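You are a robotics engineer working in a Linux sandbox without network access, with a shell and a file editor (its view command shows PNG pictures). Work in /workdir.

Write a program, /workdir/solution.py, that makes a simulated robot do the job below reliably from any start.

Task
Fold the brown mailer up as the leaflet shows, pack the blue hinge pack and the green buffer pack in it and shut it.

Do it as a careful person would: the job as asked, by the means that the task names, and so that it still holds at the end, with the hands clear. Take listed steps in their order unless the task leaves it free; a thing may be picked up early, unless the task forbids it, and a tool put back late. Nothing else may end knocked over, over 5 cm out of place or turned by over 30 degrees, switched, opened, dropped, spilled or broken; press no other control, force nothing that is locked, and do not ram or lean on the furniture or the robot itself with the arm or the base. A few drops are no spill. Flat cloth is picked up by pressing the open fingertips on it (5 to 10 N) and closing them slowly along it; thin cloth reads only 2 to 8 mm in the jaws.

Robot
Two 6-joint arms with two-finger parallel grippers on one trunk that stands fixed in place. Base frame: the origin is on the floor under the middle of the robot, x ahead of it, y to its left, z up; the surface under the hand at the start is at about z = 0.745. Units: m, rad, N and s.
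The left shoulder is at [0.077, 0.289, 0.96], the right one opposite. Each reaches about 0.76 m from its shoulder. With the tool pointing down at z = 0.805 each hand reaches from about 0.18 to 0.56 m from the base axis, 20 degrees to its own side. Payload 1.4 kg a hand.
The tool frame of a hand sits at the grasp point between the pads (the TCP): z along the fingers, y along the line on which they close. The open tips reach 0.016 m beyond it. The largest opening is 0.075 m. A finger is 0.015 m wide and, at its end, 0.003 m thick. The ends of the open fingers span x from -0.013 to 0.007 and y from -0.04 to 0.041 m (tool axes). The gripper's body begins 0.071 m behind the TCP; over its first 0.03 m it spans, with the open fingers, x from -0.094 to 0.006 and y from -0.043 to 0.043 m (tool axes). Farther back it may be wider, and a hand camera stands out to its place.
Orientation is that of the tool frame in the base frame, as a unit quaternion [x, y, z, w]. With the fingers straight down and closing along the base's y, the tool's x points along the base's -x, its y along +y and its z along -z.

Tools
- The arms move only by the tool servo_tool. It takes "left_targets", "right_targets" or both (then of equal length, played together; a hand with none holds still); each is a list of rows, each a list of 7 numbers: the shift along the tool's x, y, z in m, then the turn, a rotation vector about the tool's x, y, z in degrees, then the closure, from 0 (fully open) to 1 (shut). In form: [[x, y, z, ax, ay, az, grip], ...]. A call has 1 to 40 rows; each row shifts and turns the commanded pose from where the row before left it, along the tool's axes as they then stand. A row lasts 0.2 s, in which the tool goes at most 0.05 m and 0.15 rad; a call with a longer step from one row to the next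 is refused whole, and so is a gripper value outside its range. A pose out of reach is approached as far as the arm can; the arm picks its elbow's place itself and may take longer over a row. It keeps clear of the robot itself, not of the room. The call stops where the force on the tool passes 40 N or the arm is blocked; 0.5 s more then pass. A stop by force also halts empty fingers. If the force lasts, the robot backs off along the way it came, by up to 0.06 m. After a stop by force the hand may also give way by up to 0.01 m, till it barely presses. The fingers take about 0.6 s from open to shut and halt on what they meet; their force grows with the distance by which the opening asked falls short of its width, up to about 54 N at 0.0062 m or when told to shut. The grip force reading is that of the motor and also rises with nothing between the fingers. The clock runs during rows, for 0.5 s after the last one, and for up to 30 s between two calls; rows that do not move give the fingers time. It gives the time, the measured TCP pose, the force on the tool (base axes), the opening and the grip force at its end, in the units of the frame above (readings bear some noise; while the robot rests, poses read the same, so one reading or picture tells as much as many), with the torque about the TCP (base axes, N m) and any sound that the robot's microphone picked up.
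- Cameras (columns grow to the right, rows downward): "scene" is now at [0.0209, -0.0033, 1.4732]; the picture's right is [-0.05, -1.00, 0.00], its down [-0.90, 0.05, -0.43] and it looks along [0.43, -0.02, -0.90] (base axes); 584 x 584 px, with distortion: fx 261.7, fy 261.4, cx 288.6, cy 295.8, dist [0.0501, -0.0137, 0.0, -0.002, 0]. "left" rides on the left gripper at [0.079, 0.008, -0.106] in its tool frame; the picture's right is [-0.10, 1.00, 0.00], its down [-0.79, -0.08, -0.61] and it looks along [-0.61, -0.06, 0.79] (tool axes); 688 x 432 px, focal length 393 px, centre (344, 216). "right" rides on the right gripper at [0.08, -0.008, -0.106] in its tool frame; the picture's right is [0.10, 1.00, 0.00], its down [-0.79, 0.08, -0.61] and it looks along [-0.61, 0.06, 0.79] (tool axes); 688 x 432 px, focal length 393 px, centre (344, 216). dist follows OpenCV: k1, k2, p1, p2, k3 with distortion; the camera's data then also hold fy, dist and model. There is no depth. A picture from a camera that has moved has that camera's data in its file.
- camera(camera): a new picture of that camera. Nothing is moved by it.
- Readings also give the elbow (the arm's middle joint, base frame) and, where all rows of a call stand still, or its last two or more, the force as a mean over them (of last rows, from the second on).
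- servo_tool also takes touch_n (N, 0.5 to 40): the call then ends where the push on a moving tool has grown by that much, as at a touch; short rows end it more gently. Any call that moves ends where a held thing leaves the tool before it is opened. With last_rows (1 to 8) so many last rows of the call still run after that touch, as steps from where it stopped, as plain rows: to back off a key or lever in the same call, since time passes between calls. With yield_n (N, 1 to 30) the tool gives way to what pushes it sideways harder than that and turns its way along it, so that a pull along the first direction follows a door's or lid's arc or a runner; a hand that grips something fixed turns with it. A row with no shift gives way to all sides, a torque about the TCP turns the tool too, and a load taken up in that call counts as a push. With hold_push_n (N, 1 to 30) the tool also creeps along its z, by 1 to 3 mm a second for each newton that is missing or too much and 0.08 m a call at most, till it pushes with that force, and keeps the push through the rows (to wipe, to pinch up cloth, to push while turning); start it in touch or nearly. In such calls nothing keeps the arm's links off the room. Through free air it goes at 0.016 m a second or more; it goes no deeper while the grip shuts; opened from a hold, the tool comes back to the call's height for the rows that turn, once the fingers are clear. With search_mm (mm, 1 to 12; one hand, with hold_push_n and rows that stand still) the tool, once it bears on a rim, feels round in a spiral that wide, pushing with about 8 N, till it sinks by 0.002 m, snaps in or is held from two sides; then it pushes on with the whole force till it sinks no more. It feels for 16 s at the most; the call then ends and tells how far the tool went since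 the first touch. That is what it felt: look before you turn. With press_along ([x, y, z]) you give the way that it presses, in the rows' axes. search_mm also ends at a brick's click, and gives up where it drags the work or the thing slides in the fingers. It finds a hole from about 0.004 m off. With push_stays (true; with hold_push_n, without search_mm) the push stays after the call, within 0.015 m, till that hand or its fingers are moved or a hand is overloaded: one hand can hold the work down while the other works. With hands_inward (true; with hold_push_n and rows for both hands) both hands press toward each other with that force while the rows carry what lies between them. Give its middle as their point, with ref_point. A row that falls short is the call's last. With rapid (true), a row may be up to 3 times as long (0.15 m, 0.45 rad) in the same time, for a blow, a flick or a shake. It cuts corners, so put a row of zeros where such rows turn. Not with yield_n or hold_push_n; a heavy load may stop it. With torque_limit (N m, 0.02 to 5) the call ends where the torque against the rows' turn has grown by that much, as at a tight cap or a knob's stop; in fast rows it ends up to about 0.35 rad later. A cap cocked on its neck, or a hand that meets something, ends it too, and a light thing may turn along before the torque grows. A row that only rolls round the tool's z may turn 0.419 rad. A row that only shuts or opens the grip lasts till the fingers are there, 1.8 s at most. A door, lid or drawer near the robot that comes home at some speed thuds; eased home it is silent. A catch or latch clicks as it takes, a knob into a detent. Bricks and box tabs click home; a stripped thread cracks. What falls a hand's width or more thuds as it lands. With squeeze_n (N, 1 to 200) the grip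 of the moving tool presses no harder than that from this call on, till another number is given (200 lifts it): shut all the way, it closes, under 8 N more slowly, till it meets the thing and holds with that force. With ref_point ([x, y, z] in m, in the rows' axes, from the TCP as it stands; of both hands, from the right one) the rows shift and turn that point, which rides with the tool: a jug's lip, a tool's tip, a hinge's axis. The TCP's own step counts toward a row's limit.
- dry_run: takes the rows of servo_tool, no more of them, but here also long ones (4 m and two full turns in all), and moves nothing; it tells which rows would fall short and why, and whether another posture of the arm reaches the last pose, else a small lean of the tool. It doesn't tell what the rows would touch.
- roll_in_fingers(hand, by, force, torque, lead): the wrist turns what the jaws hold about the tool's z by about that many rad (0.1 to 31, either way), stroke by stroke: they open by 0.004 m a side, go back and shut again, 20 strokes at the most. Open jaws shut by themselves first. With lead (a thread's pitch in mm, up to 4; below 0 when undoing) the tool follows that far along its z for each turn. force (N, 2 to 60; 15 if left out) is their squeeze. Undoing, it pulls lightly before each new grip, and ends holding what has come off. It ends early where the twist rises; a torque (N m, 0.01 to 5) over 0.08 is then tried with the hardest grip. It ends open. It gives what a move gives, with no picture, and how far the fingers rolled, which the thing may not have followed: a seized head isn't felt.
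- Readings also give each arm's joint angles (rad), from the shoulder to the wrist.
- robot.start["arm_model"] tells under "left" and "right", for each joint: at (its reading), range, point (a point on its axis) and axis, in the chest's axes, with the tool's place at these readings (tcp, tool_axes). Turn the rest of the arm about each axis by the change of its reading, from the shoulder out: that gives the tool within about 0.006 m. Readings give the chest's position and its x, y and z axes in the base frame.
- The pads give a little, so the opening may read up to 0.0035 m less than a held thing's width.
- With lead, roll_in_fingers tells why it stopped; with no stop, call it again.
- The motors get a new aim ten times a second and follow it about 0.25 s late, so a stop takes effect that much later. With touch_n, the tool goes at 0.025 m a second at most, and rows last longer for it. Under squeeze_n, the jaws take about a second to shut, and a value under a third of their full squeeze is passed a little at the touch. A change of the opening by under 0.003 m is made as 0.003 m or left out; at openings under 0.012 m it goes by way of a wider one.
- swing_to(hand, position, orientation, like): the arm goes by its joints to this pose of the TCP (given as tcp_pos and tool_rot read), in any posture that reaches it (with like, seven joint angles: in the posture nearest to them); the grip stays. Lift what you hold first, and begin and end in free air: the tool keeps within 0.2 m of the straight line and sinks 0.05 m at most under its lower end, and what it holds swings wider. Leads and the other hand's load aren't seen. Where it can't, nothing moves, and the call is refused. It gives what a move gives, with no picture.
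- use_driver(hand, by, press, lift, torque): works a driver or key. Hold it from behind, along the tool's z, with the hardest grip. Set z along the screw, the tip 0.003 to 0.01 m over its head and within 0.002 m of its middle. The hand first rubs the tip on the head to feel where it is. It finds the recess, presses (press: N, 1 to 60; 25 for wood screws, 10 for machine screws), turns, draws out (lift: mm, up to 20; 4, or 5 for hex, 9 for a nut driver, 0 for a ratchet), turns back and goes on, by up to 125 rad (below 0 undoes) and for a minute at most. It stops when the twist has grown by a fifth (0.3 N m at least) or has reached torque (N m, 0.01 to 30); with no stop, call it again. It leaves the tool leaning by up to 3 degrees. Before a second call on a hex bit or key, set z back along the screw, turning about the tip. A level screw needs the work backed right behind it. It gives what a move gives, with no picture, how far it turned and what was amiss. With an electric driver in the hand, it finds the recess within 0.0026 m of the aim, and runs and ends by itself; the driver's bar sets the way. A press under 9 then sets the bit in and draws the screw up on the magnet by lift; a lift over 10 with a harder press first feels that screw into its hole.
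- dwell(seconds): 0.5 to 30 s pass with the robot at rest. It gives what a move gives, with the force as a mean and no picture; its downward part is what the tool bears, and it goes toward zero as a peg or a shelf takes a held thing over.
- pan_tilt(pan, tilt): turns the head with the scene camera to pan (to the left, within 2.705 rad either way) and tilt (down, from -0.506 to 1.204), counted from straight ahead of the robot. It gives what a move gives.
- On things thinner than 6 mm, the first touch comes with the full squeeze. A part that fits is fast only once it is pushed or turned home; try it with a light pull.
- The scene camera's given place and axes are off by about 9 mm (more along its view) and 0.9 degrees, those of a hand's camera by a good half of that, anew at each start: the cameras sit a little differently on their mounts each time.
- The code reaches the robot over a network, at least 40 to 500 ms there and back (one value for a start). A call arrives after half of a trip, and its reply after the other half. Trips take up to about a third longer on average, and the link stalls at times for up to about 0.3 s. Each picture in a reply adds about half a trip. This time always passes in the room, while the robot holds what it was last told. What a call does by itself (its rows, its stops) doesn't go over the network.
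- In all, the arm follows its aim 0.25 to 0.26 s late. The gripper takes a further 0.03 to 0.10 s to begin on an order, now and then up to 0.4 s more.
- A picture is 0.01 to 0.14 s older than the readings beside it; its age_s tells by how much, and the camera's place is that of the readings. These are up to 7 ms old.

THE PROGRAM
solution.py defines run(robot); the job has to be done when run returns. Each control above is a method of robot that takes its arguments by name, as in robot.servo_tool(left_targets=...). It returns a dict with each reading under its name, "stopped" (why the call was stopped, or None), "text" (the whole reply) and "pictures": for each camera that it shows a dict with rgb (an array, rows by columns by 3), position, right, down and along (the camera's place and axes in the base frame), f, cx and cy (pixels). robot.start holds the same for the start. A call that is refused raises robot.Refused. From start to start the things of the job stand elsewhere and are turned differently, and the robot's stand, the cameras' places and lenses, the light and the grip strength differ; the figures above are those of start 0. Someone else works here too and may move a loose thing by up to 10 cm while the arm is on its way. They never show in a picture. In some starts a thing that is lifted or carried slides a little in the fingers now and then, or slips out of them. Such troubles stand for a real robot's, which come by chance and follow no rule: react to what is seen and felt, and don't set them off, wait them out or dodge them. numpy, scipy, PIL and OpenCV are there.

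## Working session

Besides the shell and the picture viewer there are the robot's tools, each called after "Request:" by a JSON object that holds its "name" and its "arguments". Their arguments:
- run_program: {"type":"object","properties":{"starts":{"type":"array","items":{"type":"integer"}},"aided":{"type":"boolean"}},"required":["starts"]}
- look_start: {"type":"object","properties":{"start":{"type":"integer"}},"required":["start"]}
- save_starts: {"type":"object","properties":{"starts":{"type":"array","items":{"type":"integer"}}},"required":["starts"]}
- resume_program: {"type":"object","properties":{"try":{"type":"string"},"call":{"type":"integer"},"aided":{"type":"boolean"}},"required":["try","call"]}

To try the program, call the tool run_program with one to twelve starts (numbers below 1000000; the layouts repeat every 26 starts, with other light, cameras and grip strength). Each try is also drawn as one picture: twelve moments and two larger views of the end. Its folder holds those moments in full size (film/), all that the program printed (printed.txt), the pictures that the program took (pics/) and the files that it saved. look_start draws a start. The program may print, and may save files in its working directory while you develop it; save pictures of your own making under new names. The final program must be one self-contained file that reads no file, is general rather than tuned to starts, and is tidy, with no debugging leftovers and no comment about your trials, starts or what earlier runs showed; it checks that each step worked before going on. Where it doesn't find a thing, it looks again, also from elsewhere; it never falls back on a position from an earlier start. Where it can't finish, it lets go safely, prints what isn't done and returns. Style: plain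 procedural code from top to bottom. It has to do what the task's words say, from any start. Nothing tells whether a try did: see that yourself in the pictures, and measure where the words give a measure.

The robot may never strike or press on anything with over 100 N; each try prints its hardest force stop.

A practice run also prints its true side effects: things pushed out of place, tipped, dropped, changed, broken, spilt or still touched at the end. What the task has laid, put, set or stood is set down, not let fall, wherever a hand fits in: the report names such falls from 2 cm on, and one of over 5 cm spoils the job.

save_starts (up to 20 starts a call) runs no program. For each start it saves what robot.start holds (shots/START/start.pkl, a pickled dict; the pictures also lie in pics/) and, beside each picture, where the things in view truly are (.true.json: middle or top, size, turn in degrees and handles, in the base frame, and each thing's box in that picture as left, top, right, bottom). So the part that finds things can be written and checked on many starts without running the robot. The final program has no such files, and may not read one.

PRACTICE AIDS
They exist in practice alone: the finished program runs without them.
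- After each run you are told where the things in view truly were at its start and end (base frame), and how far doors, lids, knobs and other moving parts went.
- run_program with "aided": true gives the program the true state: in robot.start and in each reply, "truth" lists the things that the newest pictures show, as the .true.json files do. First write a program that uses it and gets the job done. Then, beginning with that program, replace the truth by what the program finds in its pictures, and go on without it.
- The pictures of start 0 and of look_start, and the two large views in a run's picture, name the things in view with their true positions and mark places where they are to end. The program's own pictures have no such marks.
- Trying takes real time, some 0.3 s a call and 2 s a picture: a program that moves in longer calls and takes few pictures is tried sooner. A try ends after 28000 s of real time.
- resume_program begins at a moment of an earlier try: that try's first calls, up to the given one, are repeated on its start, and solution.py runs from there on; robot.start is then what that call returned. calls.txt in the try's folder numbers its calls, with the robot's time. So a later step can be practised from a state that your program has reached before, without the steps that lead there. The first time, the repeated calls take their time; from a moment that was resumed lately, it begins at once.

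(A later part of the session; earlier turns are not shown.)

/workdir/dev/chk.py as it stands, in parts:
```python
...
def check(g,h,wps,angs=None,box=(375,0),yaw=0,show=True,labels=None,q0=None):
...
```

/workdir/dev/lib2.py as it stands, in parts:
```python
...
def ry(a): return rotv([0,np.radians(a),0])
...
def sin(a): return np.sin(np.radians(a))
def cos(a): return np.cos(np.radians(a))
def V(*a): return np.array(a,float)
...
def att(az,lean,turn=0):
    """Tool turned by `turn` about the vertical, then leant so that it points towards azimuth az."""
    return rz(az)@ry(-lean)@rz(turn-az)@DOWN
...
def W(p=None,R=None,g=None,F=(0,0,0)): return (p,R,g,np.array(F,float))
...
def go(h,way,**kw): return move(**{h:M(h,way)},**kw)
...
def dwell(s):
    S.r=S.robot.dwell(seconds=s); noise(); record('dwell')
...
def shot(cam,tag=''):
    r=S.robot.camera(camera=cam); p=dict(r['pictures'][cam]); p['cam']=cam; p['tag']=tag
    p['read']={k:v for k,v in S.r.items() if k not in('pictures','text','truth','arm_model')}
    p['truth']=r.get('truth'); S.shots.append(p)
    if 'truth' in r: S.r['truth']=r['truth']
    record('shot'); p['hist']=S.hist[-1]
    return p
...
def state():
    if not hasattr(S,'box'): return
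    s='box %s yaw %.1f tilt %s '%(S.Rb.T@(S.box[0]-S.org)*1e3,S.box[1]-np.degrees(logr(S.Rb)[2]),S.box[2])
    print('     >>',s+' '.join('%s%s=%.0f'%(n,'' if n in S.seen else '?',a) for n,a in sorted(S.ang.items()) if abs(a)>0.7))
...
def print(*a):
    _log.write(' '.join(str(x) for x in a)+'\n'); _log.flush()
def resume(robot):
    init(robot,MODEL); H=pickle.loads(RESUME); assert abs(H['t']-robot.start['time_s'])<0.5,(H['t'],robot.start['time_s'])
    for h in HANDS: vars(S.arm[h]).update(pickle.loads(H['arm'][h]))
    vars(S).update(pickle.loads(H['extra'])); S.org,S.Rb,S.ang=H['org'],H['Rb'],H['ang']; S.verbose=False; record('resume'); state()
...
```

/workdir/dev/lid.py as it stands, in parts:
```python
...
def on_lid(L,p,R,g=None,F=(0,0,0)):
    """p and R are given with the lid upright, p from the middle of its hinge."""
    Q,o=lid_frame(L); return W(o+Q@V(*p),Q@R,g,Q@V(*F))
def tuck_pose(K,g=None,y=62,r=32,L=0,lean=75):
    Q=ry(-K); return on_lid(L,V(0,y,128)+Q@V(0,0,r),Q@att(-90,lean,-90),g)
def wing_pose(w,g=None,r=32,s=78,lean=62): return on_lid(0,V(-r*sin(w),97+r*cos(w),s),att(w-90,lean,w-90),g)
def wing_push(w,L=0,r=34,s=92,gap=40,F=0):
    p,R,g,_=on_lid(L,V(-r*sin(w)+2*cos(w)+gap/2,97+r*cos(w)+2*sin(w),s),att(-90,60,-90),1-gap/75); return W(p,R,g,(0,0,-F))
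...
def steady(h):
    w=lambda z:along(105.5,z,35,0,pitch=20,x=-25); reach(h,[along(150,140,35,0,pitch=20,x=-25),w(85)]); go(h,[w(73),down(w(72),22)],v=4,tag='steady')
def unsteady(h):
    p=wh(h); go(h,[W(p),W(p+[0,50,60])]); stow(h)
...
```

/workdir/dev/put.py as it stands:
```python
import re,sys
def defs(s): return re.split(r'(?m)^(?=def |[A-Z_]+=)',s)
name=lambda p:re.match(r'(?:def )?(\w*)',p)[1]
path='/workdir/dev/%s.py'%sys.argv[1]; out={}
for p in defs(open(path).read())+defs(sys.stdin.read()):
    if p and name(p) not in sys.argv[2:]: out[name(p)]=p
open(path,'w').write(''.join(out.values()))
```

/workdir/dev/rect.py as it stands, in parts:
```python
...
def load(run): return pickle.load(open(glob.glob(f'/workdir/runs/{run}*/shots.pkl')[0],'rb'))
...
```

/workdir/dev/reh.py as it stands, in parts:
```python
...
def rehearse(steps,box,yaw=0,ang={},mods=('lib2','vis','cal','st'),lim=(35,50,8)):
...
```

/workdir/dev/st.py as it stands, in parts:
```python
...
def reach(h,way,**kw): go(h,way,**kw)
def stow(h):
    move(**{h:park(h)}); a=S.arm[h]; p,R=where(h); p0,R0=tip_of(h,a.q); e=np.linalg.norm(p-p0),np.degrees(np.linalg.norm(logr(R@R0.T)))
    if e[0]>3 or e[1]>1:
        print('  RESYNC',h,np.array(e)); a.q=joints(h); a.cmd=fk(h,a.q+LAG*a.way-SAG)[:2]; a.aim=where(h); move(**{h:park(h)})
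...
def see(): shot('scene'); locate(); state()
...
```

```bash
cd /workdir; cat runs/050*/log.txt | cut -c1-200
```

```text
     >> box [  8. -13.   0.] yaw 1.0 tilt 0 B=86 F=86 lI=88 lO=89 lT=81 lbe?=90 lfe=90 rbe=71 rfe=70
#1 pinch t=350 l at [-3.3 87.8 27.8] err [ 10.7 -15.2  13.8] 4.5 F [-1.8, 2.6, 6.0] op 17.0
     >> box [  8. -13.   0.] yaw 1.0 tilt 0 B=86 F=86 lI=89 lO=89 lT=80 lbe?=90 lfe=90 rbe=71 rfe=70
     >> box [  8.1 -15.    0. ] yaw 0.0 tilt 0 B=86 F=86 lI=105 lO=90 lT=71 lbe?=90 lfe=90 rbe=71 rfe=70
#3 upright t=353 l at [-11.4  99.9  32.3] err [ 2.6 -4.6  4.3] 1.1 F [0.0, -0.9, -1.5] op 9.2
     >> box [-3. -4.  3.] yaw 0.0 tilt 1 B=86 F=86 lI=109 lO=90 lT=70 lbe?=90 lfe=90 rbe=71 rfe=70
#4 light t=354 l at [-12.1 101.   32. ] err [ 1.9 -3.5  4. ] 0.8 F [-0.2, 0.1, -2.0] op 9.2
     >> box [-4. -3.  3.] yaw 0.0 tilt 2 B=86 F=86 lI=110 lO=90 lT=70 lbe?=90 lfe=90 rbe=71 rfe=70
#5 push 8 t=356 l at [-16.9 103.6  26.6] err [-2.9 -0.9  7.2] 0.8 F [-1.9, 0.2, 13.3] op 8.9
     >> box [-6. -2.  1.] yaw -1.0 tilt 0 B=86 F=86 lI=109 lO=90 lT=71 lbe?=90 lfe=90 rbe=71 rfe=70
  TEXT ['heard: click, click']
#6 push 16 t=356 l at [-18.2 103.1  24.6] err [-4.2 -1.4  7.9] 1.0 F [-3.4, 0.6, 22.3] op 9.2
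     >> box [-6. -2.  1.] yaw -1.0 tilt 0 B=86 F=86 lI=100 lO=90 lT=81 lbe?=90 lfe=90 rbe=71 rfe=70
#7 push 20 t=357 l at [-23.  106.2  18.2] err [-9.   1.7  2.9] 1.9 F [-3.8, 0.3, 25.7] op 9.2
     >> box [-6. -2.  1.] yaw -1.0 tilt 0 B=87 F=87 lI=99 lO=90 lT=81 lbe?=90 lfe=90 rbe=71 rfe=70
#8 push 25 t=358 l at [-24.6 107.3  10. ] err [-10.6   2.8  -3.7] 2.3 F [-1.7, 0.1, 26.0] op 9.2
     >> box [-7. -2.  1.] yaw -1.0 tilt 0 B=87 F=87 lI=99 lO=90 lT=82 lbe?=90 lfe=90 rbe=71 rfe=70
  STOP stopped in row 2 (left hand): the force on the tool passed its limit at 40 N (the readings are from after the stop); the commanded pose is now the measured one
#9 push 30 t=360 l at [-13.2 101.1   7.9] err [0. 0. 0.] 0.0 F [0.7, -1.2, 2.2] op 9.2
     >> box [-1. -3.  2.] yaw 0.0 tilt 1 B=88 F=87 lI=98 lO=90 lT=83 lbe?=90 lfe=90 rbe=71 rfe=70
     >> box [-1. -3.  2.] yaw 0.0 tilt 1 B=88 F=87 lI=98 lO=90 lT=83 lbe?=90 lfe=90 rbe=71 rfe=70
#11 relax t=363 l at [-19.1 104.4   8.1] err [-5.1 -0.1 -3.9] 1.3 F [-0.3, -1.2, 0.1] op 8.9
     >> box [-8. -0.  1.] yaw 0.0 tilt 1 B=88 F=87 lI=98 lO=90 lT=83 lbe?=90 lfe=90 rbe=71 rfe=70
#12 open t=364 l at [-22.8 107.7   7.4] err [-8.8  3.2 -4.6] 2.4 F [-0.4, -0.8, -0.3] op 22.2
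     >> box [-8. -0.  0.] yaw 0.0 tilt 0 B=88 F=87 lI=97 lO=90 lT=82 lbe?=90 lfe=90 rbe=71 rfe=70
     >> box [-8. -0.  0.] yaw 0.0 tilt 0 B=88 F=88 lI=97 lO=90 lT=82 lbe?=90 lfe=90 rbe=71 rfe=70
```

```bash
cd /workdir; python3 - <<E
import pickle,numpy as np
np.set_printoptions(precision=1,suppress=True)
for s,h,a,b in ((7,'left',100,136),(2,'right',78,101),(0,'right',85,108),(5,'left',120,145)):
    H=pickle.load(open('runs/048_start%d/shots.pkl'%s,'rb'))['hist']
    print(s,[ (i,H[i]['F'][h][2],round(H[i]['hand'][h][0][0][2],1)) for i in range(a,b,2)])
    print([H[i]['F'][h] for i in range(b-8,b)])
E
grep -n "force" runs/048_start5/log.txt | grep STOP | cut -c1-150; sed -n 125,140p runs/048_start7/calls.txt
```

```text
7 [(100, 17.6, np.float64(3.2)), (102, -1.1, np.float64(185.0)), (104, 0.4, np.float64(13.8)), (106, 16.6, np.float64(2.8)), (108, 15.5, np.float64(2.8)), (110, 17.6, np.float64(2.8)), (112, 17.7, np.float64(2.8)), (114, 17.3, np.float64(2.8)), (116, 17.1, np.float64(2.6)), (118, 17.1, np.float64(2.6)), (120, 16.2, np.float64(2.6)), (122, 19.0, np.float64(2.6)), (124, 17.7, np.float64(2.6)), (126, 16.9, np.float64(2.6)), (128, 17.6, np.float64(2.5)), (130, 17.4, np.float64(3.6)), (132, 0.2, np.float64(8.0)), (134, -1.0, np.float64(7.0))]
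[[-0.9, 0.8, 17.6], [0.0, 0.2, 18.2], [-0.2, 0.2, 17.4], [0.7, -0.2, 16.4], [0.1, 0.7, 0.2], [-0.2, -0.5, 0.8], [-0.1, 0.4, -1.0], [-0.1, 0.7, 1.2]]
2 [(78, 0.4, np.float64(186.1)), (80, -0.1, np.float64(186.1)), (82, 21.4, np.float64(5.1)), (84, 19.8, np.float64(5.6)), (86, 19.3, np.float64(5.6)), (88, 19.0, np.float64(5.6)), (90, 19.6, np.float64(5.2)), (92, 19.3, np.float64(5.3)), (94, 19.1, np.float64(5.6)), (96, 18.3, np.float64(5.7)), (98, 18.5, np.float64(5.4)), (100, 18.0, np.float64(5.3))]
[[-0.8, -1.4, 18.7], [-1.3, -0.4, 19.1], [-0.3, -0.8, 19.3], [-1.7, -0.6, 18.3], [-0.5, -0.9, 18.0], [-0.6, -2.4, 18.5], [-0.8, -0.3, 18.6], [-1.5, -0.3, 18.0]]
0 [(85, 0.1, np.float64(187.2)), (87, 0.2, np.float64(187.2)), (89, 18.2, np.float64(4.9)), (91, 17.4, np.float64(5.0)), (93, 17.7, np.float64(5.0)), (95, 19.1, np.float64(5.0)), (97, 18.4, np.float64(5.1)), (99, 18.9, np.float64(5.1)), (101, 17.1, np.float64(4.6)), (103, 16.5, np.float64(4.8)), (105, 18.4, np.float64(4.8)), (107, 18.2, np.float64(4.8))]
[[0.1, -0.9, 18.9], [-1.4, -0.4, 17.1], [0.0, -1.4, 18.2], [0.1, 0.7, 16.5], [0.6, -0.6, 17.8], [-0.2, -0.8, 18.4], [-0.6, -0.4, 17.9], [0.0, -1.3, 18.2]]
5 [(120, 18.0, np.float64(3.3)), (122, 0.1, np.float64(185.3)), (124, 0.3, np.float64(13.0)), (126, 17.3, np.float64(3.8)), (128, 17.8, np.float64(3.8)), (130, 16.9, np.float64(3.8)), (132, 16.3, np.float64(3.4)), (134, 17.3, np.float64(3.4)), (136, 17.8, np.float64(3.4)), (138, 16.0, np.float64(3.7)), (140, 15.8, np.float64(3.4)), (142, 16.8, np.float64(3.4)), (144, -0.5, np.float64(133.2))]
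[[0.0, -0.8, 14.5], [0.8, -0.1, 16.0], [0.0, 1.5, 15.6], [-0.3, -1.2, 15.8], [-0.3, 0.3, 16.8], [0.5, -0.3, 16.8], [0.4, -0.1, 16.2], [0.0, -0.2, -0.5]]
217:  STOP stopped in row 17 (left hand): the force on the tool passed its limit at 49 N (the readings are from after the stop); the commanded pose is
224:  STOP stopped in row 9 (left hand): the force on the tool passed its limit at 40 N (the readings are from after the stop); the commanded pose is 
230:  STOP stopped in row 5 (left hand): the force on the tool passed its limit at 45 N (the readings are from after the stop); the commanded pose is 
125 343.4 s servo_tool
126 346.1 s dwell
127 348.1 s servo_tool
128 352.0 s servo_tool
129 353.3 s servo_tool
130 357.1 s servo_tool
131 362.7 s dwell
132 365.6 s servo_tool
133 366.5 s servo_tool
134 368.4 s servo_tool
135 370.7 s servo_tool
136 374.8 s servo_tool
137 377.4 s servo_tool
138 381.9 s servo_tool
139 383.2 s servo_tool
140 388.1 s servo_tool
```

```bash
cd /workdir; cat dev/off.py; cat dev/mont.py; python3 - <<E
import pickle,numpy as np,cv2
D=pickle.load(open('runs/048_start5/shots.pkl','rb'))
sc=[p for p in D['shots'] if p['cam']=='scene']
print(len(sc),[round(p['hist']['t']) for p in sc])
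ims=[cv2.resize(p['rgb'][130:430,110:410],None,fx=1.5,fy=1.5,interpolation=cv2.INTER_CUBIC) for p in sc[:12]]
cv2.imwrite('pics/m.png',np.vstack([np.hstack(ims[i:i+4]) for i in (0,4,8)])[...,::-1])
E
```

```text
# offline: exec the library with a perfect robot
import pickle,os,sys,numpy as np
os.chdir('/tmp')
def lib(*names):
    g={}
    exec(''.join(open('/workdir/dev/%s.py'%n).read() for n in names),g); g['print']=print
    st=pickle.load(open('/workdir/shots/0/start.pkl','rb'))
    class Mock:
        start=st
        def servo_tool(s,**kw):
            r=dict(g['S'].r); r['text']=''; r['stopped']=None
            for h in g['HANDS']:
                a=g['S'].arm[h]; r[h+'_joint angles']=np.insert(a.q,2,0); r[h+'_opening']=0.075*(1-a.grip)
                for row in kw.get(h+'_targets',[]):
                    if np.linalg.norm(row[:3])>.05 or np.linalg.norm(row[3:6])>8.5: print('LONG ROW',h,np.round(row,3))
            return r
        def dwell(s,seconds): return s.servo_tool()
    g['init'](Mock()); g['S'].verbose=False
    return g
import cv2,numpy as np,sys,glob,os
# usage: mont.py run [cols] [filter...]
run=sys.argv[1]
d=sorted(glob.glob(f'/workdir/runs/{run}*'))[-1] if run!='last' else sorted(glob.glob('/workdir/runs/*'))[-1]
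cols=int(sys.argv[2]) if len(sys.argv)>2 else 2
fs=[f for f in sorted(glob.glob(d+'/pics/*.png')) if not os.path.basename(f).startswith('000')]
sel=sys.argv[3:]
if sel:
    if ':' in sel[0]:
        a,b=sel[0].split(':'); fs=fs[int(a) if a else None:int(b) if b else None]
    else: fs=[f for f in fs if any(s in os.path.basename(f) for s in sel)]
W=min(688,1500//cols);H=int(W*432/688)
I=[]
for f in fs:
    im=cv2.imread(f)
    if 'scene' in f:
        c=os.environ.get('CROP','140,350,125').split(','); y0,y1,x0=map(int,c); w=int((y1-y0)*688/432)
        im=im[y0:y1,x0:x0+w]
    im=cv2.resize(im,(W,H),interpolation=cv2.INTER_CUBIC if 'scene' in f else cv2.INTER_AREA)
    cv2.putText(im,os.path.basename(f)[:-4],(5,18),0,0.55,(0,255,255),2); I.append(im)
while len(I)%cols: I.append(I[0]*0)
cv2.imwrite('/tmp/m.png',np.vstack([np.hstack(I[i:i+cols]) for i in range(0,len(I),cols)]))
print(d,len(fs))
20 [4, 164, 174, 198, 239, 291, 344, 457, 475, 613, 631, 652, 652, 677, 677, 703, 754, 810, 829, 894]
```

View /workdir/pics/m.png

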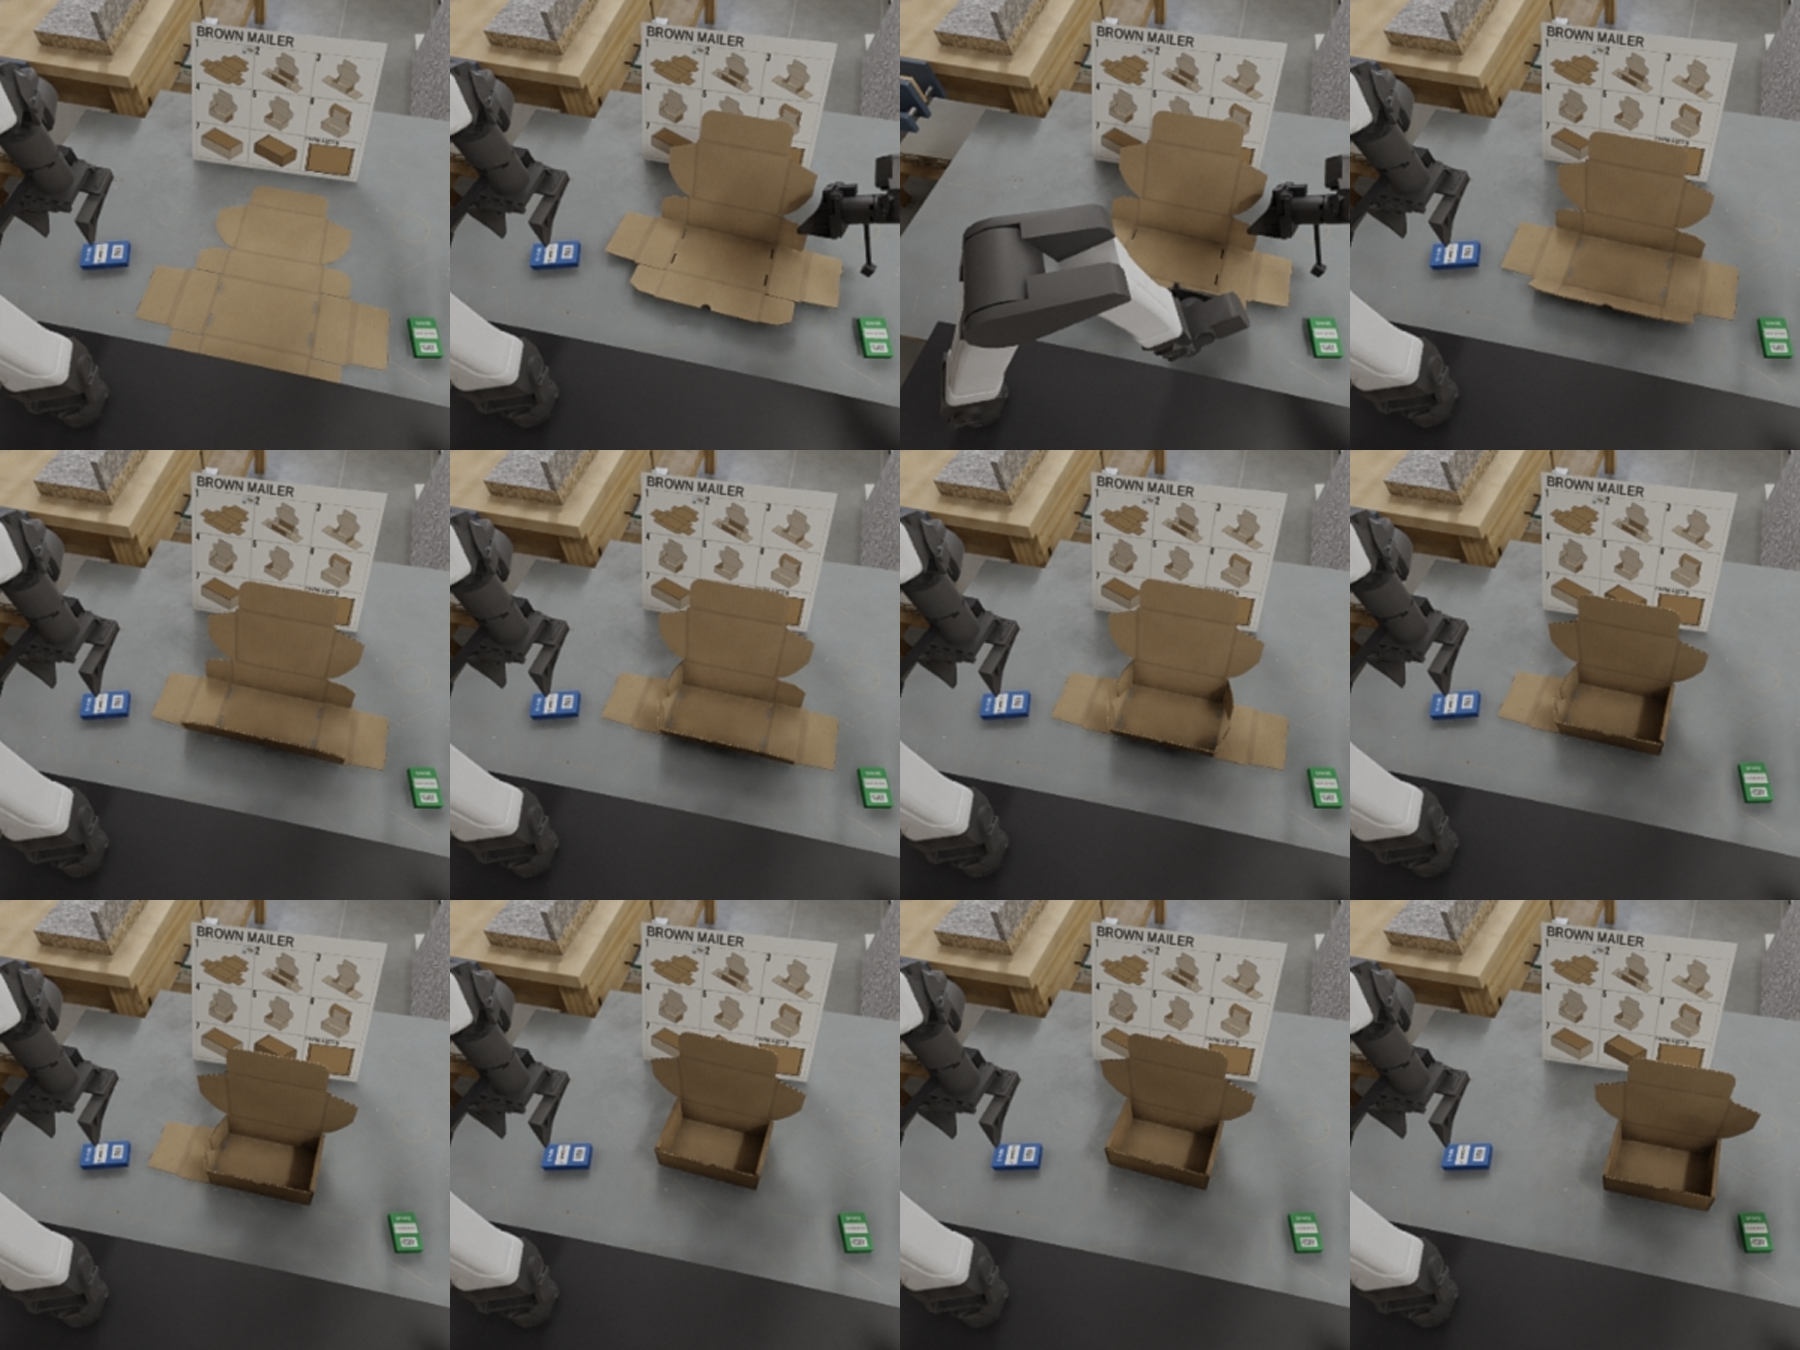

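```bash
cd /workdir; python3 - <<E
import pickle,numpy as np,cv2
for s in (0,2,5,7):
    D=pickle.load(open('runs/048_start%d/shots.pkl'%s,'rb')); last={}
    print('start',s)
    for p in D['shots']:
        t=p['truth']; T={x['name']:x for x in (t['things'] if isinstance(t,dict) else t)}
        for n in ('blue hinge pack','green buffer pack'):
            if n in T:
                c=(*np.round(np.array(T[n]['centre'])*1e3).astype(int).tolist(),T[n]['yaw'])
                if last.get(n)!=c: print('  ',round(p['hist']['t']),n,c)
                last[n]=c
E
R=048_start5 ; sed -n '205,240p' runs/048_start5/log.txt | cut -c1-170
```

```text
start 0
   94 blue hinge pack (340, 326, 755, 123.0)
   94 green buffer pack (307, -350, 754, -103.0)
   675 blue hinge pack (374, 396, 755, 119.0)
start 2
   89 blue hinge pack (440, 312, 755, 83.0)
   89 green buffer pack (389, -379, 754, -79.0)
   120 blue hinge pack (439, 318, 755, 84.0)
   631 blue hinge pack (439, 319, 755, 84.0)
   681 blue hinge pack (430, 310, 755, 82.0)
   702 green buffer pack (587, -171, 754, -22.0)
   752 green buffer pack (581, -172, 754, -24.0)
start 5
   4 blue hinge pack (351, 436, 755, 17.0)
   4 green buffer pack (305, -242, 754, -79.0)
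   457 green buffer pack (308, -204, 754, -77.0)
   613 blue hinge pack (352, 410, 755, 14.0)
   677 blue hinge pack (393, 31, 758, 88.0)
   754 blue hinge pack (395, 33, 758, 88.0)
   810 blue hinge pack (331, 46, 758, 97.0)
   829 blue hinge pack (324, 52, 759, 92.0)
   894 blue hinge pack (325, 53, 758, 92.0)
start 7
   124 blue hinge pack (427, 366, 755, -179.0)
   124 green buffer pack (433, -329, 754, -121.0)
   434 blue hinge pack (430, 418, 755, 175.0)
   694 blue hinge pack (457, 385, 755, 176.0)
   759 blue hinge pack (461, 384, 755, 177.0)
   782 green buffer pack (395, 37, 757, -99.0)
#270 wings t=761 r at [  65.7 -125.1  152.5] err [-0.8  3.9  4.5] 0.4 F [1.1, -1.4, -0.4] op 2.2
     >> box [0. 0. 0.] yaw -1.0 tilt 0 B?=91 F?=89 Tuck=62 lI=86 lO=90 lT=94 lbe=90 lfe?=90 rI=92 rO=90 rT=87 rbe=90 rfe?=90
#271 folded t=766 l at [ 31.9  86.8 149.7] err [-2.7 -7.4  1.7] 1.6 F [-2.3, 2.1, 2.5] op 2.2
#271 folded t=766 r at [ 39.6 -99.7 155.1] err [ 5.  -5.5  7.1] 2.4 F [0.6, -3.0, -0.2] op 2.2
     >> box [ -6.1 -14.    0. ] yaw 3.0 tilt 0 B?=91 F?=89 Lid=-1 Tuck=54 lI=86 lO=90 lT=94 lW=90 lbe=90 lfe?=90 rI=92 rO=90 rT=87 rW=100 rbe=90 rfe?=90
#275 free t=783 l at [-13.2 160.2 152.7] err [ 0.7 -4.3  4.7] 1.0 F [2.9, -1.5, -0.4] op 30.0
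#275 free t=783 r at [ -12.3 -161.8  153.5] err [1.7 2.7 5.5] 1.3 F [2.1, 1.2, -0.6] op 30.0
     >> box [-8. -5.  0.] yaw 2.0 tilt 0 B?=91 F?=89 Lid=-1 Tuck=54 lI=86 lO=90 lT=94 lW=52 lbe=90 lfe?=90 rI=92 rO=90 rT=87 rW=58 rbe=90 rfe?=90
#277 pushed t=789 l at [ 57.9  82.5 163.4] err [1.9 0.7 1.4] 1.3 F [-1.5, 0.5, -0.6] op 39.2
#277 pushed t=789 r at [ 59.4 -84.7 164.4] err [ 3.3 -2.9  2.4] 1.9 F [-1.2, -0.8, 0.3] op 39.2
     >> box [-26.   10.1   0. ] yaw 3.0 tilt 0 B=91 F?=89 Lid=5 Tuck=54 lI=86 lO?=90 lT=94 lW=52 lbe=90 lfe?=90 rI=92 rO=90 rT=87 rW=59 rbe=90 rfe?=90
  TEXT ['stops so far: 1, the hardest at 49 N']
  STOP stopped in row 17 (left hand): the force on the tool passed its limit at 49 N (the readings are from after the stop); the commanded pose is now the measured one
#279 entered t=794 l at [ 16.8  80.6 208.4] err [0. 0. 0.] 0.0 F [0.5, 0.3, 4.8] op 34.6
#279 entered t=794 r at [  -5.9 -103.3  100.8] err [0. 0. 0.] 0.0 F [-0.1, -0.6, -1.3] op 35.1
     >> box [-57.   13.2   1. ] yaw 9.0 tilt 0 B=91 F=90 Lid=20 Tuck=77 lI?=86 lO?=90 lT=94 lW=52 lbe=90 lfe?=90 rI=86 rO=90 rT=93 rW=63 rbe=90 rfe?=90
  TEXT ['stops so far: 1, the hardest at 49 N']
     >> box [-57.9  14.2   0. ] yaw 9.0 tilt 0 B=91 F=90 Lid=18 Tuck=76 lI?=86 lO?=90 lT=94 lW=52 lbe=90 lfe?=90 rI=86 rO=90 rT=93 rW=65 rbe=90 rfe?=90
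  TEXT ['stops so far: 2, the hardest at 49 N']
  STOP stopped in row 9 (left hand): the force on the tool passed its limit at 40 N (the readings are from after the stop); the commanded pose is now the measured one
#282 eased t=813 l at [  6.7  75.3 215.4] err [0. 0. 0.] 0.0 F [-0.8, -1.0, 5.7] op 42.9
#282 eased t=813 r at [ -15.5 -104.6  100.9] err [0. 0. 0.] 0.0 F [-0.9, -0.9, 0.9] op 44.0
     >> box [-58.9  14.2   1. ] yaw 9.0 tilt 0 B=91 F=90 Lid=20 Tuck=74 lI?=86 lO?=90 lT=94 lW=51 lbe=90 lfe?=90 rI=85 rO=90 rT=95 rW=59 rbe=90 rfe?=90
  IK short free left 0 [-21.9 184.9 118.5] [0.3 6.7] [  -8.9   38.5  160.2  -86.3   10.9 -101.2]
  TEXT ['stops so far: 3, the hardest at 49 N']
  STOP stopped in row 5 (left hand): the force on the tool passed its limit at 45 N (the readings are from after the stop); the commanded pose is now the measured one
#283 free t=814 l at [-15.3 115.8 217.5] err [0. 0. 0.] 0.0 F [-1.2, -0.2, 7.0] op 41.8
#283 free t=814 r at [ -19.9 -144.7  111.9] err [0. 0. 0.] 0.0 F [-0.6, -0.2, 0.0] op 47.0
     >> box [-67.9  19.2   1. ] yaw 4.0 tilt 0 B?=91 F?=90 Lid=8 Tuck=65 lI=86 lO=90 lT=94 lW=50 lbe=90 lfe?=90 rI=85 rO=90 rT=95 rW=58 rbe=90 rfe?=90
  TEXT ['stops so far: 3, the hardest at 49 N']
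  RESYNC left [6.8 2.2]
  TEXT ['stops so far: 3, the hardest at 49 N']
  TEXT ['stops so far: 3, the hardest at 49 N']
     >> box [0. 0. 1.] yaw -0.0 tilt 0 B?=91 F?=90 Lid=8 Tuck=64 lI=86 lO=90 lT=94 lW=50 lbe=90 lfe?=90 rI=85 rO=90 rT=95 rW=58 rbe=90 rfe?=90
  TEXT ['stops so far: 3, the hardest at 49 N']
  TEXT ['stops so far: 3, the hardest at 49 N']
```

```bash
cd /workdir; cat dev/hist.py; R=046 dev/l.sh | cut -c1-170; R=047 dev/l.sh | cut -c1-170; cat dev/chk.py; cat dev/reh.py
```

```text
import pickle,numpy as np,sys,glob
np.set_printoptions(precision=1,suppress=True,linewidth=200)
d=sorted(glob.glob('/workdir/runs/'+('' if sys.argv[1]=='last' else sys.argv[1])+'*'))[-1]; D=pickle.load(open(d+'/shots.pkl','rb'))
for i,H in list(enumerate(D['hist']))[int(sys.argv[2]):int(sys.argv[3])]:
    print(i,H['tag'],*[x for h in ('left','right') for x in (h[0],H['hand'][h][0][0],H.get('aim',{}).get(h,''),H.get('F',{}).get(h,''))],(H['Rb'].T@(H['box'][0]-H['org'])*1e3),' '.join('%s=%.0f'%(n,a) for n,a in H['ang'].items() if abs(a)>2))
== /workdir/runs/046_start2
#3 wall t=603 l at [-16 104 44] err [-2 0 -1] 0 F [1 0 1] op 9 | box=0 -1 1 0 0
#4 held t=605 l at [-18 104 43] err [-4 0 -2] 1 F [1 -1 14] op 9
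#6 centred t=608 l at [-17 105 45] err [-3 1 0] 0 F [1 0 -2] op 9 | box=-1 0 1 -0 0
#14 at pack t=620 l at [19 314 7] err [-2 -1 0] 0 F [1 0 0] op 72 | box=0 0 0 0 0
#15 grip t=622 l at [19 314 7] err [-2 -1 0] 0 F [-1 0 2] op 54
#16 over t=626 l at [-3 38 26] err [-7 2 -4] 1 F [0 0 0] op 54
#17 set t=628 l at [-1 37 12] err [-5 1 3] 1 F [-1 2 4] op 54
blue hinge pack (array([-4.9 34.7 13.2]) 89.0 0)
#24 at pack t=640 r at [-24 -339 7] err [-2 2 0] 0 F [2 0 1] op 75
#25 grip t=642 r at [-24 -338 7] err [-2 2 -0] 0 F [-1 0 1] op 49
#26 over t=647 r at [0 -37 30] err [-4 1 0] 1 F [1 0 0] op 49
#27 set t=649 r at [1 -36 12] err [-3 2 3] 1 F [0 -1 3] op 49
green buffer pack (array([6.4 -42.3 12.2]) -91.0 0)
 IK short left 0 [66.5 190. 230.] [0.2 3.2] [-6.7 39.1 70.5 86.3 15.7 -111.3]
#33 tuck t=664 l at [64 62 231] err [-2 0 1] 0 F [-1 -1 1] op 2
#34 folded t=669 l at [72 57 191] err [-6 -5 5] 2 F [-1 0 1] op 2 | Lid=3 Tuck=96 box=40 -4 1 -3 0
 IK short free left 0 [38.8 200. 214.] [0.2 3.7] [-10.8 12.1 131.9 -2.7 6.2 -116.3]
#38 free t=678 l at [37 199 212] err [-2 -1 -2] 4 F [-2 -1 -0] op 37 | B=91 Lid=1 Tuck=52 box=38 2 0 1 0 | box=0 0 0 0 0
#42 wings t=692 l at [63 129 148] err [-3 0 0] 0 F [-1 0 -1] op 2
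#42 wings t=692 r at [65 -125 149] err [-2 4 1] 0 F [1 -1 -0] op 2 | Lid=-1 box=0 0 1 0 0
#43 folded t=698 l at [35 95 150] err [0 1 2] 0 F [-2 2 0] op 2
#43 folded t=698 r at [34 -94 149] err [-1 0 1] 0 F [-1 -3 0] op 2 | box=1 -0 0 -1 0 lW=95 rW=93
#47 free t=713 l at [-14 163 152] err [0 -2 4] 0 F [2 0 0] op 30
#47 free t=713 r at [-14 -162 152] err [0 2 4] 1 F [1 1 0] op 30 | box=-0 -1 0 -1 0 lW=55 rW=53
#50 pushed t=720 l at [53 90 151] err [1 8 -1] 2 F [-4 2 0] op 42
#50 pushed t=720 r at [51 -87 151] err [-1 -4 -1] 1 F [-5 -2 -0] op 42 | Lid=-3 box=2 -1 0 -1 0 lW=104 rW=110
#52 entered t=725 l at [-2 91 111] err [9 7 10] 3 F [1 2 4] op 38
#52 entered t=725 r at [-4 -90 110] err [7 -5 8] 3 F [0 -2 3] op 38 | Lid=-1 box=-15 -1 0 -2 0 lW=107
#54 eased t=731 l at [-6 106 112] err [2 0 6] 2 F [2 0 -1] op 50
#54 eased t=731 r at [-7 -105 111] err [1 0 5] 1 F [2 1 -2] op 50 | box=-17 -1 0 -2 0 lW=85 rW=84
#55 free t=733 l at [-8 184 130] err [0 -2 4] 0 F [-1 -1 -1] op 50
#55 free t=733 r at [-6 -185 131] err [2 1 5] 1 F [-1 1 -1] op 50 | lW=80 rW=80
L 22.099999999999994 K 52.2
 IK short left 0 [9.9 0. 239.1] [4.3 47.5] [32.2 48.9 31.5 86.3 62.4 -53.9]
 IK short left 1 [9.9 0. 179.1] [3.7 40.8] [33.1 56. 31.6 86.3 64.4 -56.6]
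#60 bent t=755 l at [-35 0 123] err [-4 0 7] 0 F [0 -2 3] op 37 | Lid=59 Tuck=80 box=15 0 0 -0 0 lW=88 rW=88
#61 in t=757 l at [-44 -1 96] err [-3 -1 7] 0 F [0 -1 2] op 40 | Lid=73 Tuck=77 box=16 0 0 -0 0
#62 eased t=758 l at [-48 -2 99] err [2 -2 6] 1 F [-2 3 -0] op 54 | Lid=71 Tuck=56 box=17 0 0 -0 0
#63 free t=760 l at [-68 -2 153] err [0 0 4] 0 F [-2 3 0] op 54 | Lid=47 Tuck=54 box=16 0 0 -0 0
#65 pressed t=764 l at [-90 13 26] err [-40 13 -45] 11 F [0 -2 1] op 0 | Lid=59 Tuck=62 box=31 2 0 -0 0
#67 up t=777 l at [-52 -1 161] err [-2 -1 1] 0 F [0 0 -1] op 0 | Lid=40 Tuck=50 box=32 1 0 -0 0 | box=33 1 0 -0 0
== /workdir/runs/047_start2
#3 steady t=809 r at [-34 -108 67] err [-9 -2 -5] 2 F [-2 0 24] op 0 | box=0 0 0 -0 0
 IK short left 1 [-26.6 22. 179.3] [0.4 4.] [40.8 53.3 35.8 86.3 90.1 -55.8]
#5 on t=817 l at [-47 22 132] err [-5 0 8] 1 F [3 -2 2] op 60 | Lid=53 Tuck=62 rW=89
#6 bent t=818 l at [-44 23 125] err [-5 1 4] 1 F [1 -3 2] op 54 | Lid=56 Tuck=73
#7 bent t=819 l at [-39 23 124] err [-4 1 6] 1 F [-1 -3 2] op 49 | Tuck=86
#8 bent t=820 l at [-36 24 117] err [-5 2 3] 1 F [-2 -2 2] op 40 | Lid=61 Tuck=102
#9 in t=822 l at [-40 24 105] err [-4 2 3] 1 F [-3 -1 1] op 43 | Lid=68 lW=89
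#10 in t=823 l at [-44 23 90] err [-4 1 4] 1 F [-4 -1 3] op 43 | Lid=76
#11 eased t=825 l at [-51 21 93] err [-1 -1 2] 0 F [-2 2 0] op 55 | Tuck=99
#12 free t=826 l at [-72 20 146] err [-1 -1 3] 0 F [-1 1 -1] op 55 | B=89
#15 pressed t=831 l at [-57 26 67] err [-7 0 -4] 2 F [1 -1 14] op 0 | B=91 Lid=91 Tuck=88
#17 up t=844 l at [-51 25 162] err [-1 0 2] 0 F [0 2 -1] op 0
 RESYNC right [4.2 1.1]
import sys; sys.path.insert(0,'/workdir/dev')
import numpy as np, off, viz
from scipy.spatial import ConvexHull
def hulls(op):
    return [ConvexHull(g).equations for g in viz.gripper(op)]
def pan_pts():
    out={}
    import cv2
    for n,(_,_,_,poly) in viz.PAN.items():
        P=np.array(poly,float); pts=[]
        for a,b in zip(P,np.roll(P,-1,0)): pts+=[a+(b-a)*t for t in np.arange(0,1,2/np.linalg.norm(b-a))]
        for x in np.arange(P[:,0].min(),P[:,0].max(),4):
            for y in np.arange(P[:,1].min(),P[:,1].max(),4):
                if cv2.pointPolygonTest(P.astype('float32'),(float(x),float(y)),False)>0: pts.append((x,y))
        out[n]=np.c_[np.array(pts),np.zeros(len(pts))]
    return out
PTS=pan_pts()
def placed(ang):
    T={};out={}
    for n,(par,piv,ax,poly) in viz.PAN.items():
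        R,t=T[par] if par else (np.eye(3),np.array([0,0,1.5])); r=viz.rotv(np.r_[ax,0]*np.radians(ang.get(n,0))); p=np.r_[piv,0.]
        T[n]=(R@r,R@(p-r@p)+t); out[n]=PTS[n]@T[n][0].T+T[n][1]
    return out
def clear(p,R,op,ang,lim=12):
    H=hulls(op); res={}
    for n,P in placed(ang).items():
        Q=(P-p)@R; d=[(Q@E[:,:3].T+E[:,3]).max(1).min()-1.5 for E in H]; i=int(np.argmin(d))
        if d[i]<lim: res[n]='%.0f%s'%(d[i],(['tip','f1','f2','f3','f4']*2+['rail','motor','mnt','cam'])[i])
    return res
def clear2(G,ang,lim=12):
    res={}; names=['tip','f1','f2','f3','f4']*2+['rail','motor','mnt','cam','WRIST','WRIST2','ARM']; H=[ConvexHull(x).equations for x in G]
    for n,P in placed(ang).items():
        d=[(P@E[:,:3].T+E[:,3]).max(1).min()-1.5 for E in H]; i=int(np.argmin(d))
        if d[i]<lim: res[n]='%.0f%s'%(d[i],names[i])
    return res
def parts(g,h,p,R,op,q):
    S=g['S']; P,A=g['fk'](h,q,True); P=(P-S.org)@S.Rb*1e3; A=A@S.Rb
    G=[x@R.T+p for x in viz.gripper(op)]; wc=p+R@[-44,0,-182]; d=(P[4]-wc)/np.linalg.norm(P[4]-wc)
    return G+[viz.cyl(wc+d*30,wc+d*88,31),viz.cyl(P[3]-A[3]*35,P[3]+A[3]*35,31),viz.cyl(P[3],P[2],28)]
def check(g,h,wps,angs=None,box=(375,0),yaw=0,show=True,labels=None,q0=None):
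    S=g['S']; S.org=np.array([box[0],box[1],745])/1e3; S.Rb=g['rz'](yaw); q=g['QMID'].copy() if q0 is None else q0; op=75; worst=[0,0,999,999]; prev=None
    for i,w in enumerate(wps):
        p,R,gr,_=g['M'](h,w); p=np.array(p,float); op=op if gr is None else 75*(1-gr)
        if R is None: R=prev[1]
        if prev is None: prev=(p,g['DOWN'])
        for t in (.25,.5,.75,1): q,e=g['solve'](h,prev[0]+(p-prev[0])*t,prev[1]@g['rotv'](t*g['logr'](prev[1].T@R)),q)
        prev=(p,R); G=parts(g,h,p,R,op,q); z=[x[:,2].min() for x in G]
        Wd=np.vstack([np.vstack([x,(x[:,None]+x[None]).reshape(-1,3)/2]) for x in G])@S.Rb.T+S.org*1e3
        d=np.maximum(np.maximum(Wd[:,0]-160,np.abs(Wd[:,2]-848)-18),np.abs(Wd[:,1])-350).min()
        worst=[max(worst[0],e[0]),max(worst[1],e[1]),min(worst[2],min(z[10:])),min(worst[3],d)]
        if show: print(labels[i] if labels else i,p.round(0),'err %.0f %.0f'%e,'q',np.degrees(q).round(0),'z fing %.0f body %.0f'%(min(z[:10]),min(z[10:])),'plate %.0f'%d,clear2(G,angs if isinstance(angs,dict) else angs[i]) if angs else '')
    return np.round(worst)
# offline rehearsal: runs steps with a perfect robot and reports the least distances (plate, other hand, table) per move call
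import sys; sys.path.insert(0,'/workdir/dev')
import numpy as np, off, chk
from scipy.spatial import cKDTree
def dense(G): return np.vstack([np.vstack([x,(x[:,None]+x[None]).reshape(-1,3)/2]) if len(x)<17 else np.vstack([x[:13]*t+x[13:]*(1-t) for t in np.linspace(0,1,9)]) for x in G])
def rehearse(steps,box,yaw=0,ang={},mods=('lib2','vis','cal','st'),lim=(35,50,8)):
    g=off.lib(*mods); S=g['S']; S.org=np.array([*box,745])/1e3; S.Rb=g['rz'](yaw); g['rebase'](); S.ang=dict(ang); trace=[]
    for n in ('shot','locate','state','record'): g[n]=lambda *a,**k:None
    g['move'](left=g['park']('left'),right=g['park']('right'))
    solve0=g['solve']; move0=g['move']
    def solve(h,p,R,q):
        q,e=solve0(h,p,R,q); trace.append((h,q,e)); return q,e
    def move(**kw):
        trace.clear(); q0={h:S.arm[h].q for h in g['HANDS']}; op={h:75*(1-S.arm[h].grip) for h in g['HANDS']}; g['print']=lambda *a:None; r=move0(**kw); w=[999,999,999,0,0]; at=None
        for h,q,e in trace[::2]+trace[-1:]:
            q0[h]=q; C={k:chk.parts(g,k,*g['tip_of'](k,q0[k]),min(op[k],75*(1-S.arm[k].grip)),q0[k]) for k in g['HANDS']}; A=dense(C[h]); Wd=A@S.Rb.T+S.org*1e3
            d=np.linalg.norm(np.maximum(0,np.c_[Wd[:,0]-160,np.abs(Wd[:,2]-848)-18,np.abs(Wd[:,1])-350]),axis=1).min()
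            hh=cKDTree(dense(C[g['OTHER'][h]])).query(A)[0].min(); z=min(x[:,2].min() for x in C[h][10:])
            w=[min(w[0],d),min(w[1],hh),min(w[2],z),max(w[3],e[0]),max(w[4],e[1])]
        if w[0]<lim[0] or w[1]<lim[1] or w[2]<lim[2] or w[3]>2 or w[4]>3: print(box,sys._getframe(2).f_code.co_name,kw.get('tag',''),h,S.arm[h].aim[0].round(),'plate %.0f hands %.0f table %.0f ik %.0f %.0f'%tuple(w))
        return r
    g['solve']=solve; g['move']=move; exec(steps,g)
```

```bash
cd /workdir; python3 dev/put.py dev/lid.py <<E
def wing_squeeze(w,r=38,s=92):
    gap=r*sin(w)+4.5; return W(V(66.5+1.5-gap/2,97+r*cos(w),70+s),att(-90,60,-90),1-gap/75)
def fold_wing(h,top=153):
    go(h,[wing_pose(0,0.4,r=110),wing_pose(0)]); go(h,W(g=1),tag='wing')
    go(h,[wing_pose(w) for w in (20,40,60,80,100)],v=12,tag='folded'); dwell(5)
    go(h,[wing_pose(w) for w in (75,55)],v=12); go(h,W(g=0.6)); go(h,wing_pose(50,r=105),tag='free')
    p,R,g,_=wing_push(20); go(h,[W(p+[-20,70,10],R,g),W(p+[0,40,0]),W(p+[0,5,0])])
    go(h,[wing_push(w) for w in (40,60,80,100,120)],v=10,tag='pushed')
    go(h,[wing_squeeze(w) for w in (130,140,top)],v=8,tag='squeezed'); dwell(8); state()
    go(h,[wing_squeeze(135),wing_push(110,gap=44),wing_push(80,gap=46)],v=10,tag='eased'); go(h,W(wing_push(80)[0]+[0,80,20]),tag='free'); stow(h)
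def fold_tuck(h,top=110):
    reach(h,[tuck_pose(0,0.4,y=170),tuck_pose(0)]); go(h,W(g=1),tag='tuck')
    go(h,[tuck_pose(k,L=-k/7) for k in (20,40,60,80,top)],v=12,tag='folded'); dwell(8)
    go(h,[tuck_pose(k,L=l) for k,l in ((80,-4),(60,3))],v=12); go(h,W(g=0.5)); go(h,tuck_pose(60,y=170),tag='free')
def tip_lid(L,s=100,y=40): return on_lid(L,V(4,y,s),ry(L)@att(-90,55,-90),1)
def lower_lid(h):
    go(h,[W(tip_lid(-8)[0]+[10,130,20],tip_lid(0)[1],1),W(tip_lid(-8)[0]+[0,60,0]),tip_lid(-8)])
    for L in (10,25,40,55,70): go(h,tip_lid(L),v=10,tag='lid %d'%L)
    dwell(10); go(h,[tip_lid(L) for L in (55,35)]+[W(tip_lid(35)[0]+[0,90,50])],tag='free')
E
cat > dev/e18.py <<E
def main(robot):
    resume(robot); see()
    steady('right'); fold_tuck('left'); fold_wing('left'); unsteady('right'); see()
    steady('left'); fold_wing('right'); lower_lid('right'); stow('right'); shot('scene'); state()
E
python3 - <<E
import sys; sys.path.insert(0,'dev')
import reh,chk,off
reh.rehearse("steady('right'); fold_tuck('left'); fold_wing('left'); unsteady('right'); steady('left'); fold_wing('right'); lower_lid('right'); stow('right')",(420,0),mods=('lib2','vis','cal','st','lid'))
g=off.lib('lib2','vis','cal','st','lid')
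A=dict(F=90,B=90,lO=90,lT=90,lI=90,rO=90,rT=90,rI=90,lfe=90,rfe=90,lbe=90,rbe=90,Tuck=58)
print(list(chk.viz.PAN))
chk.check(g,'left',[g['wing_push'](w) for w in (40,80,120)]+[g['wing_squeeze'](w) for w in (130,153)],[dict(A,lW=w) for w in (55,80,120,130,153)],box=(420,0))
chk.check(g,'left',[g['tip_lid'](L) for L in (-8,10,25,40,55,70)],[dict(A,lW=90,rW=90,Lid=max(0,L)) for L in (-8,10,25,40,55,70)],box=(420,0))
chk.check(g,'left',[g['along'](105.5,72,35,0,pitch=20,x=-25)]*3,[dict(A,lW=w,Lid=L) for w,L in ((0,0),(90,0),(90,70))],box=(420,0))
E
python3 dev/hist.py 046 27 34 | cut -c1-60
```

```text
27 set l [-128.8  397.2  185.5] [-128.3  397.2  185.2] [-0.2
28  l [-128.8  397.2  185.5] [-128.3  397.2  185.2] [-0.4, -
29  l [-128.8  397.2  185.5] [-128.3  397.2  185.2] [-0.1, -
30  l [-128.8  397.2  185.5] [-128.3  397.2  185.2] [0.0, -0
31 shot l [-128.8  397.2  185.5] [-128.3  397.2  185.2] [0.0
32  l [ 64.2  60.8 232.1] [ 66.5  62.  230. ] [2.4, 0.3, -0.
33 tuck l [ 64.4  62.1 230.6] [ 66.5  62.  230. ] [-0.7, -0.Traceback (most recent call last):
  File "/workdir/dev/put.py", line 5, in <module>
    for p in defs(open(path).read())+defs(sys.stdin.read()):
                  ~~~~^^^^^^
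FileNotFoundError: [Errno 2] No such file or directory: '/workdir/dev/dev/lid.py.py'
Traceback (most recent call last):
  File "<stdin>", line 3, in <module>
  File "/workdir/dev/reh.py", line 22, in rehearse
    g['solve']=solve; g['move']=move; exec(steps,g)
                                      ~~~~^^^^^^^^^
  File "<string>", line 1, in <module>
NameError: name 'fold_wing' is not defined. Did you mean: 'fold_wings'?
```

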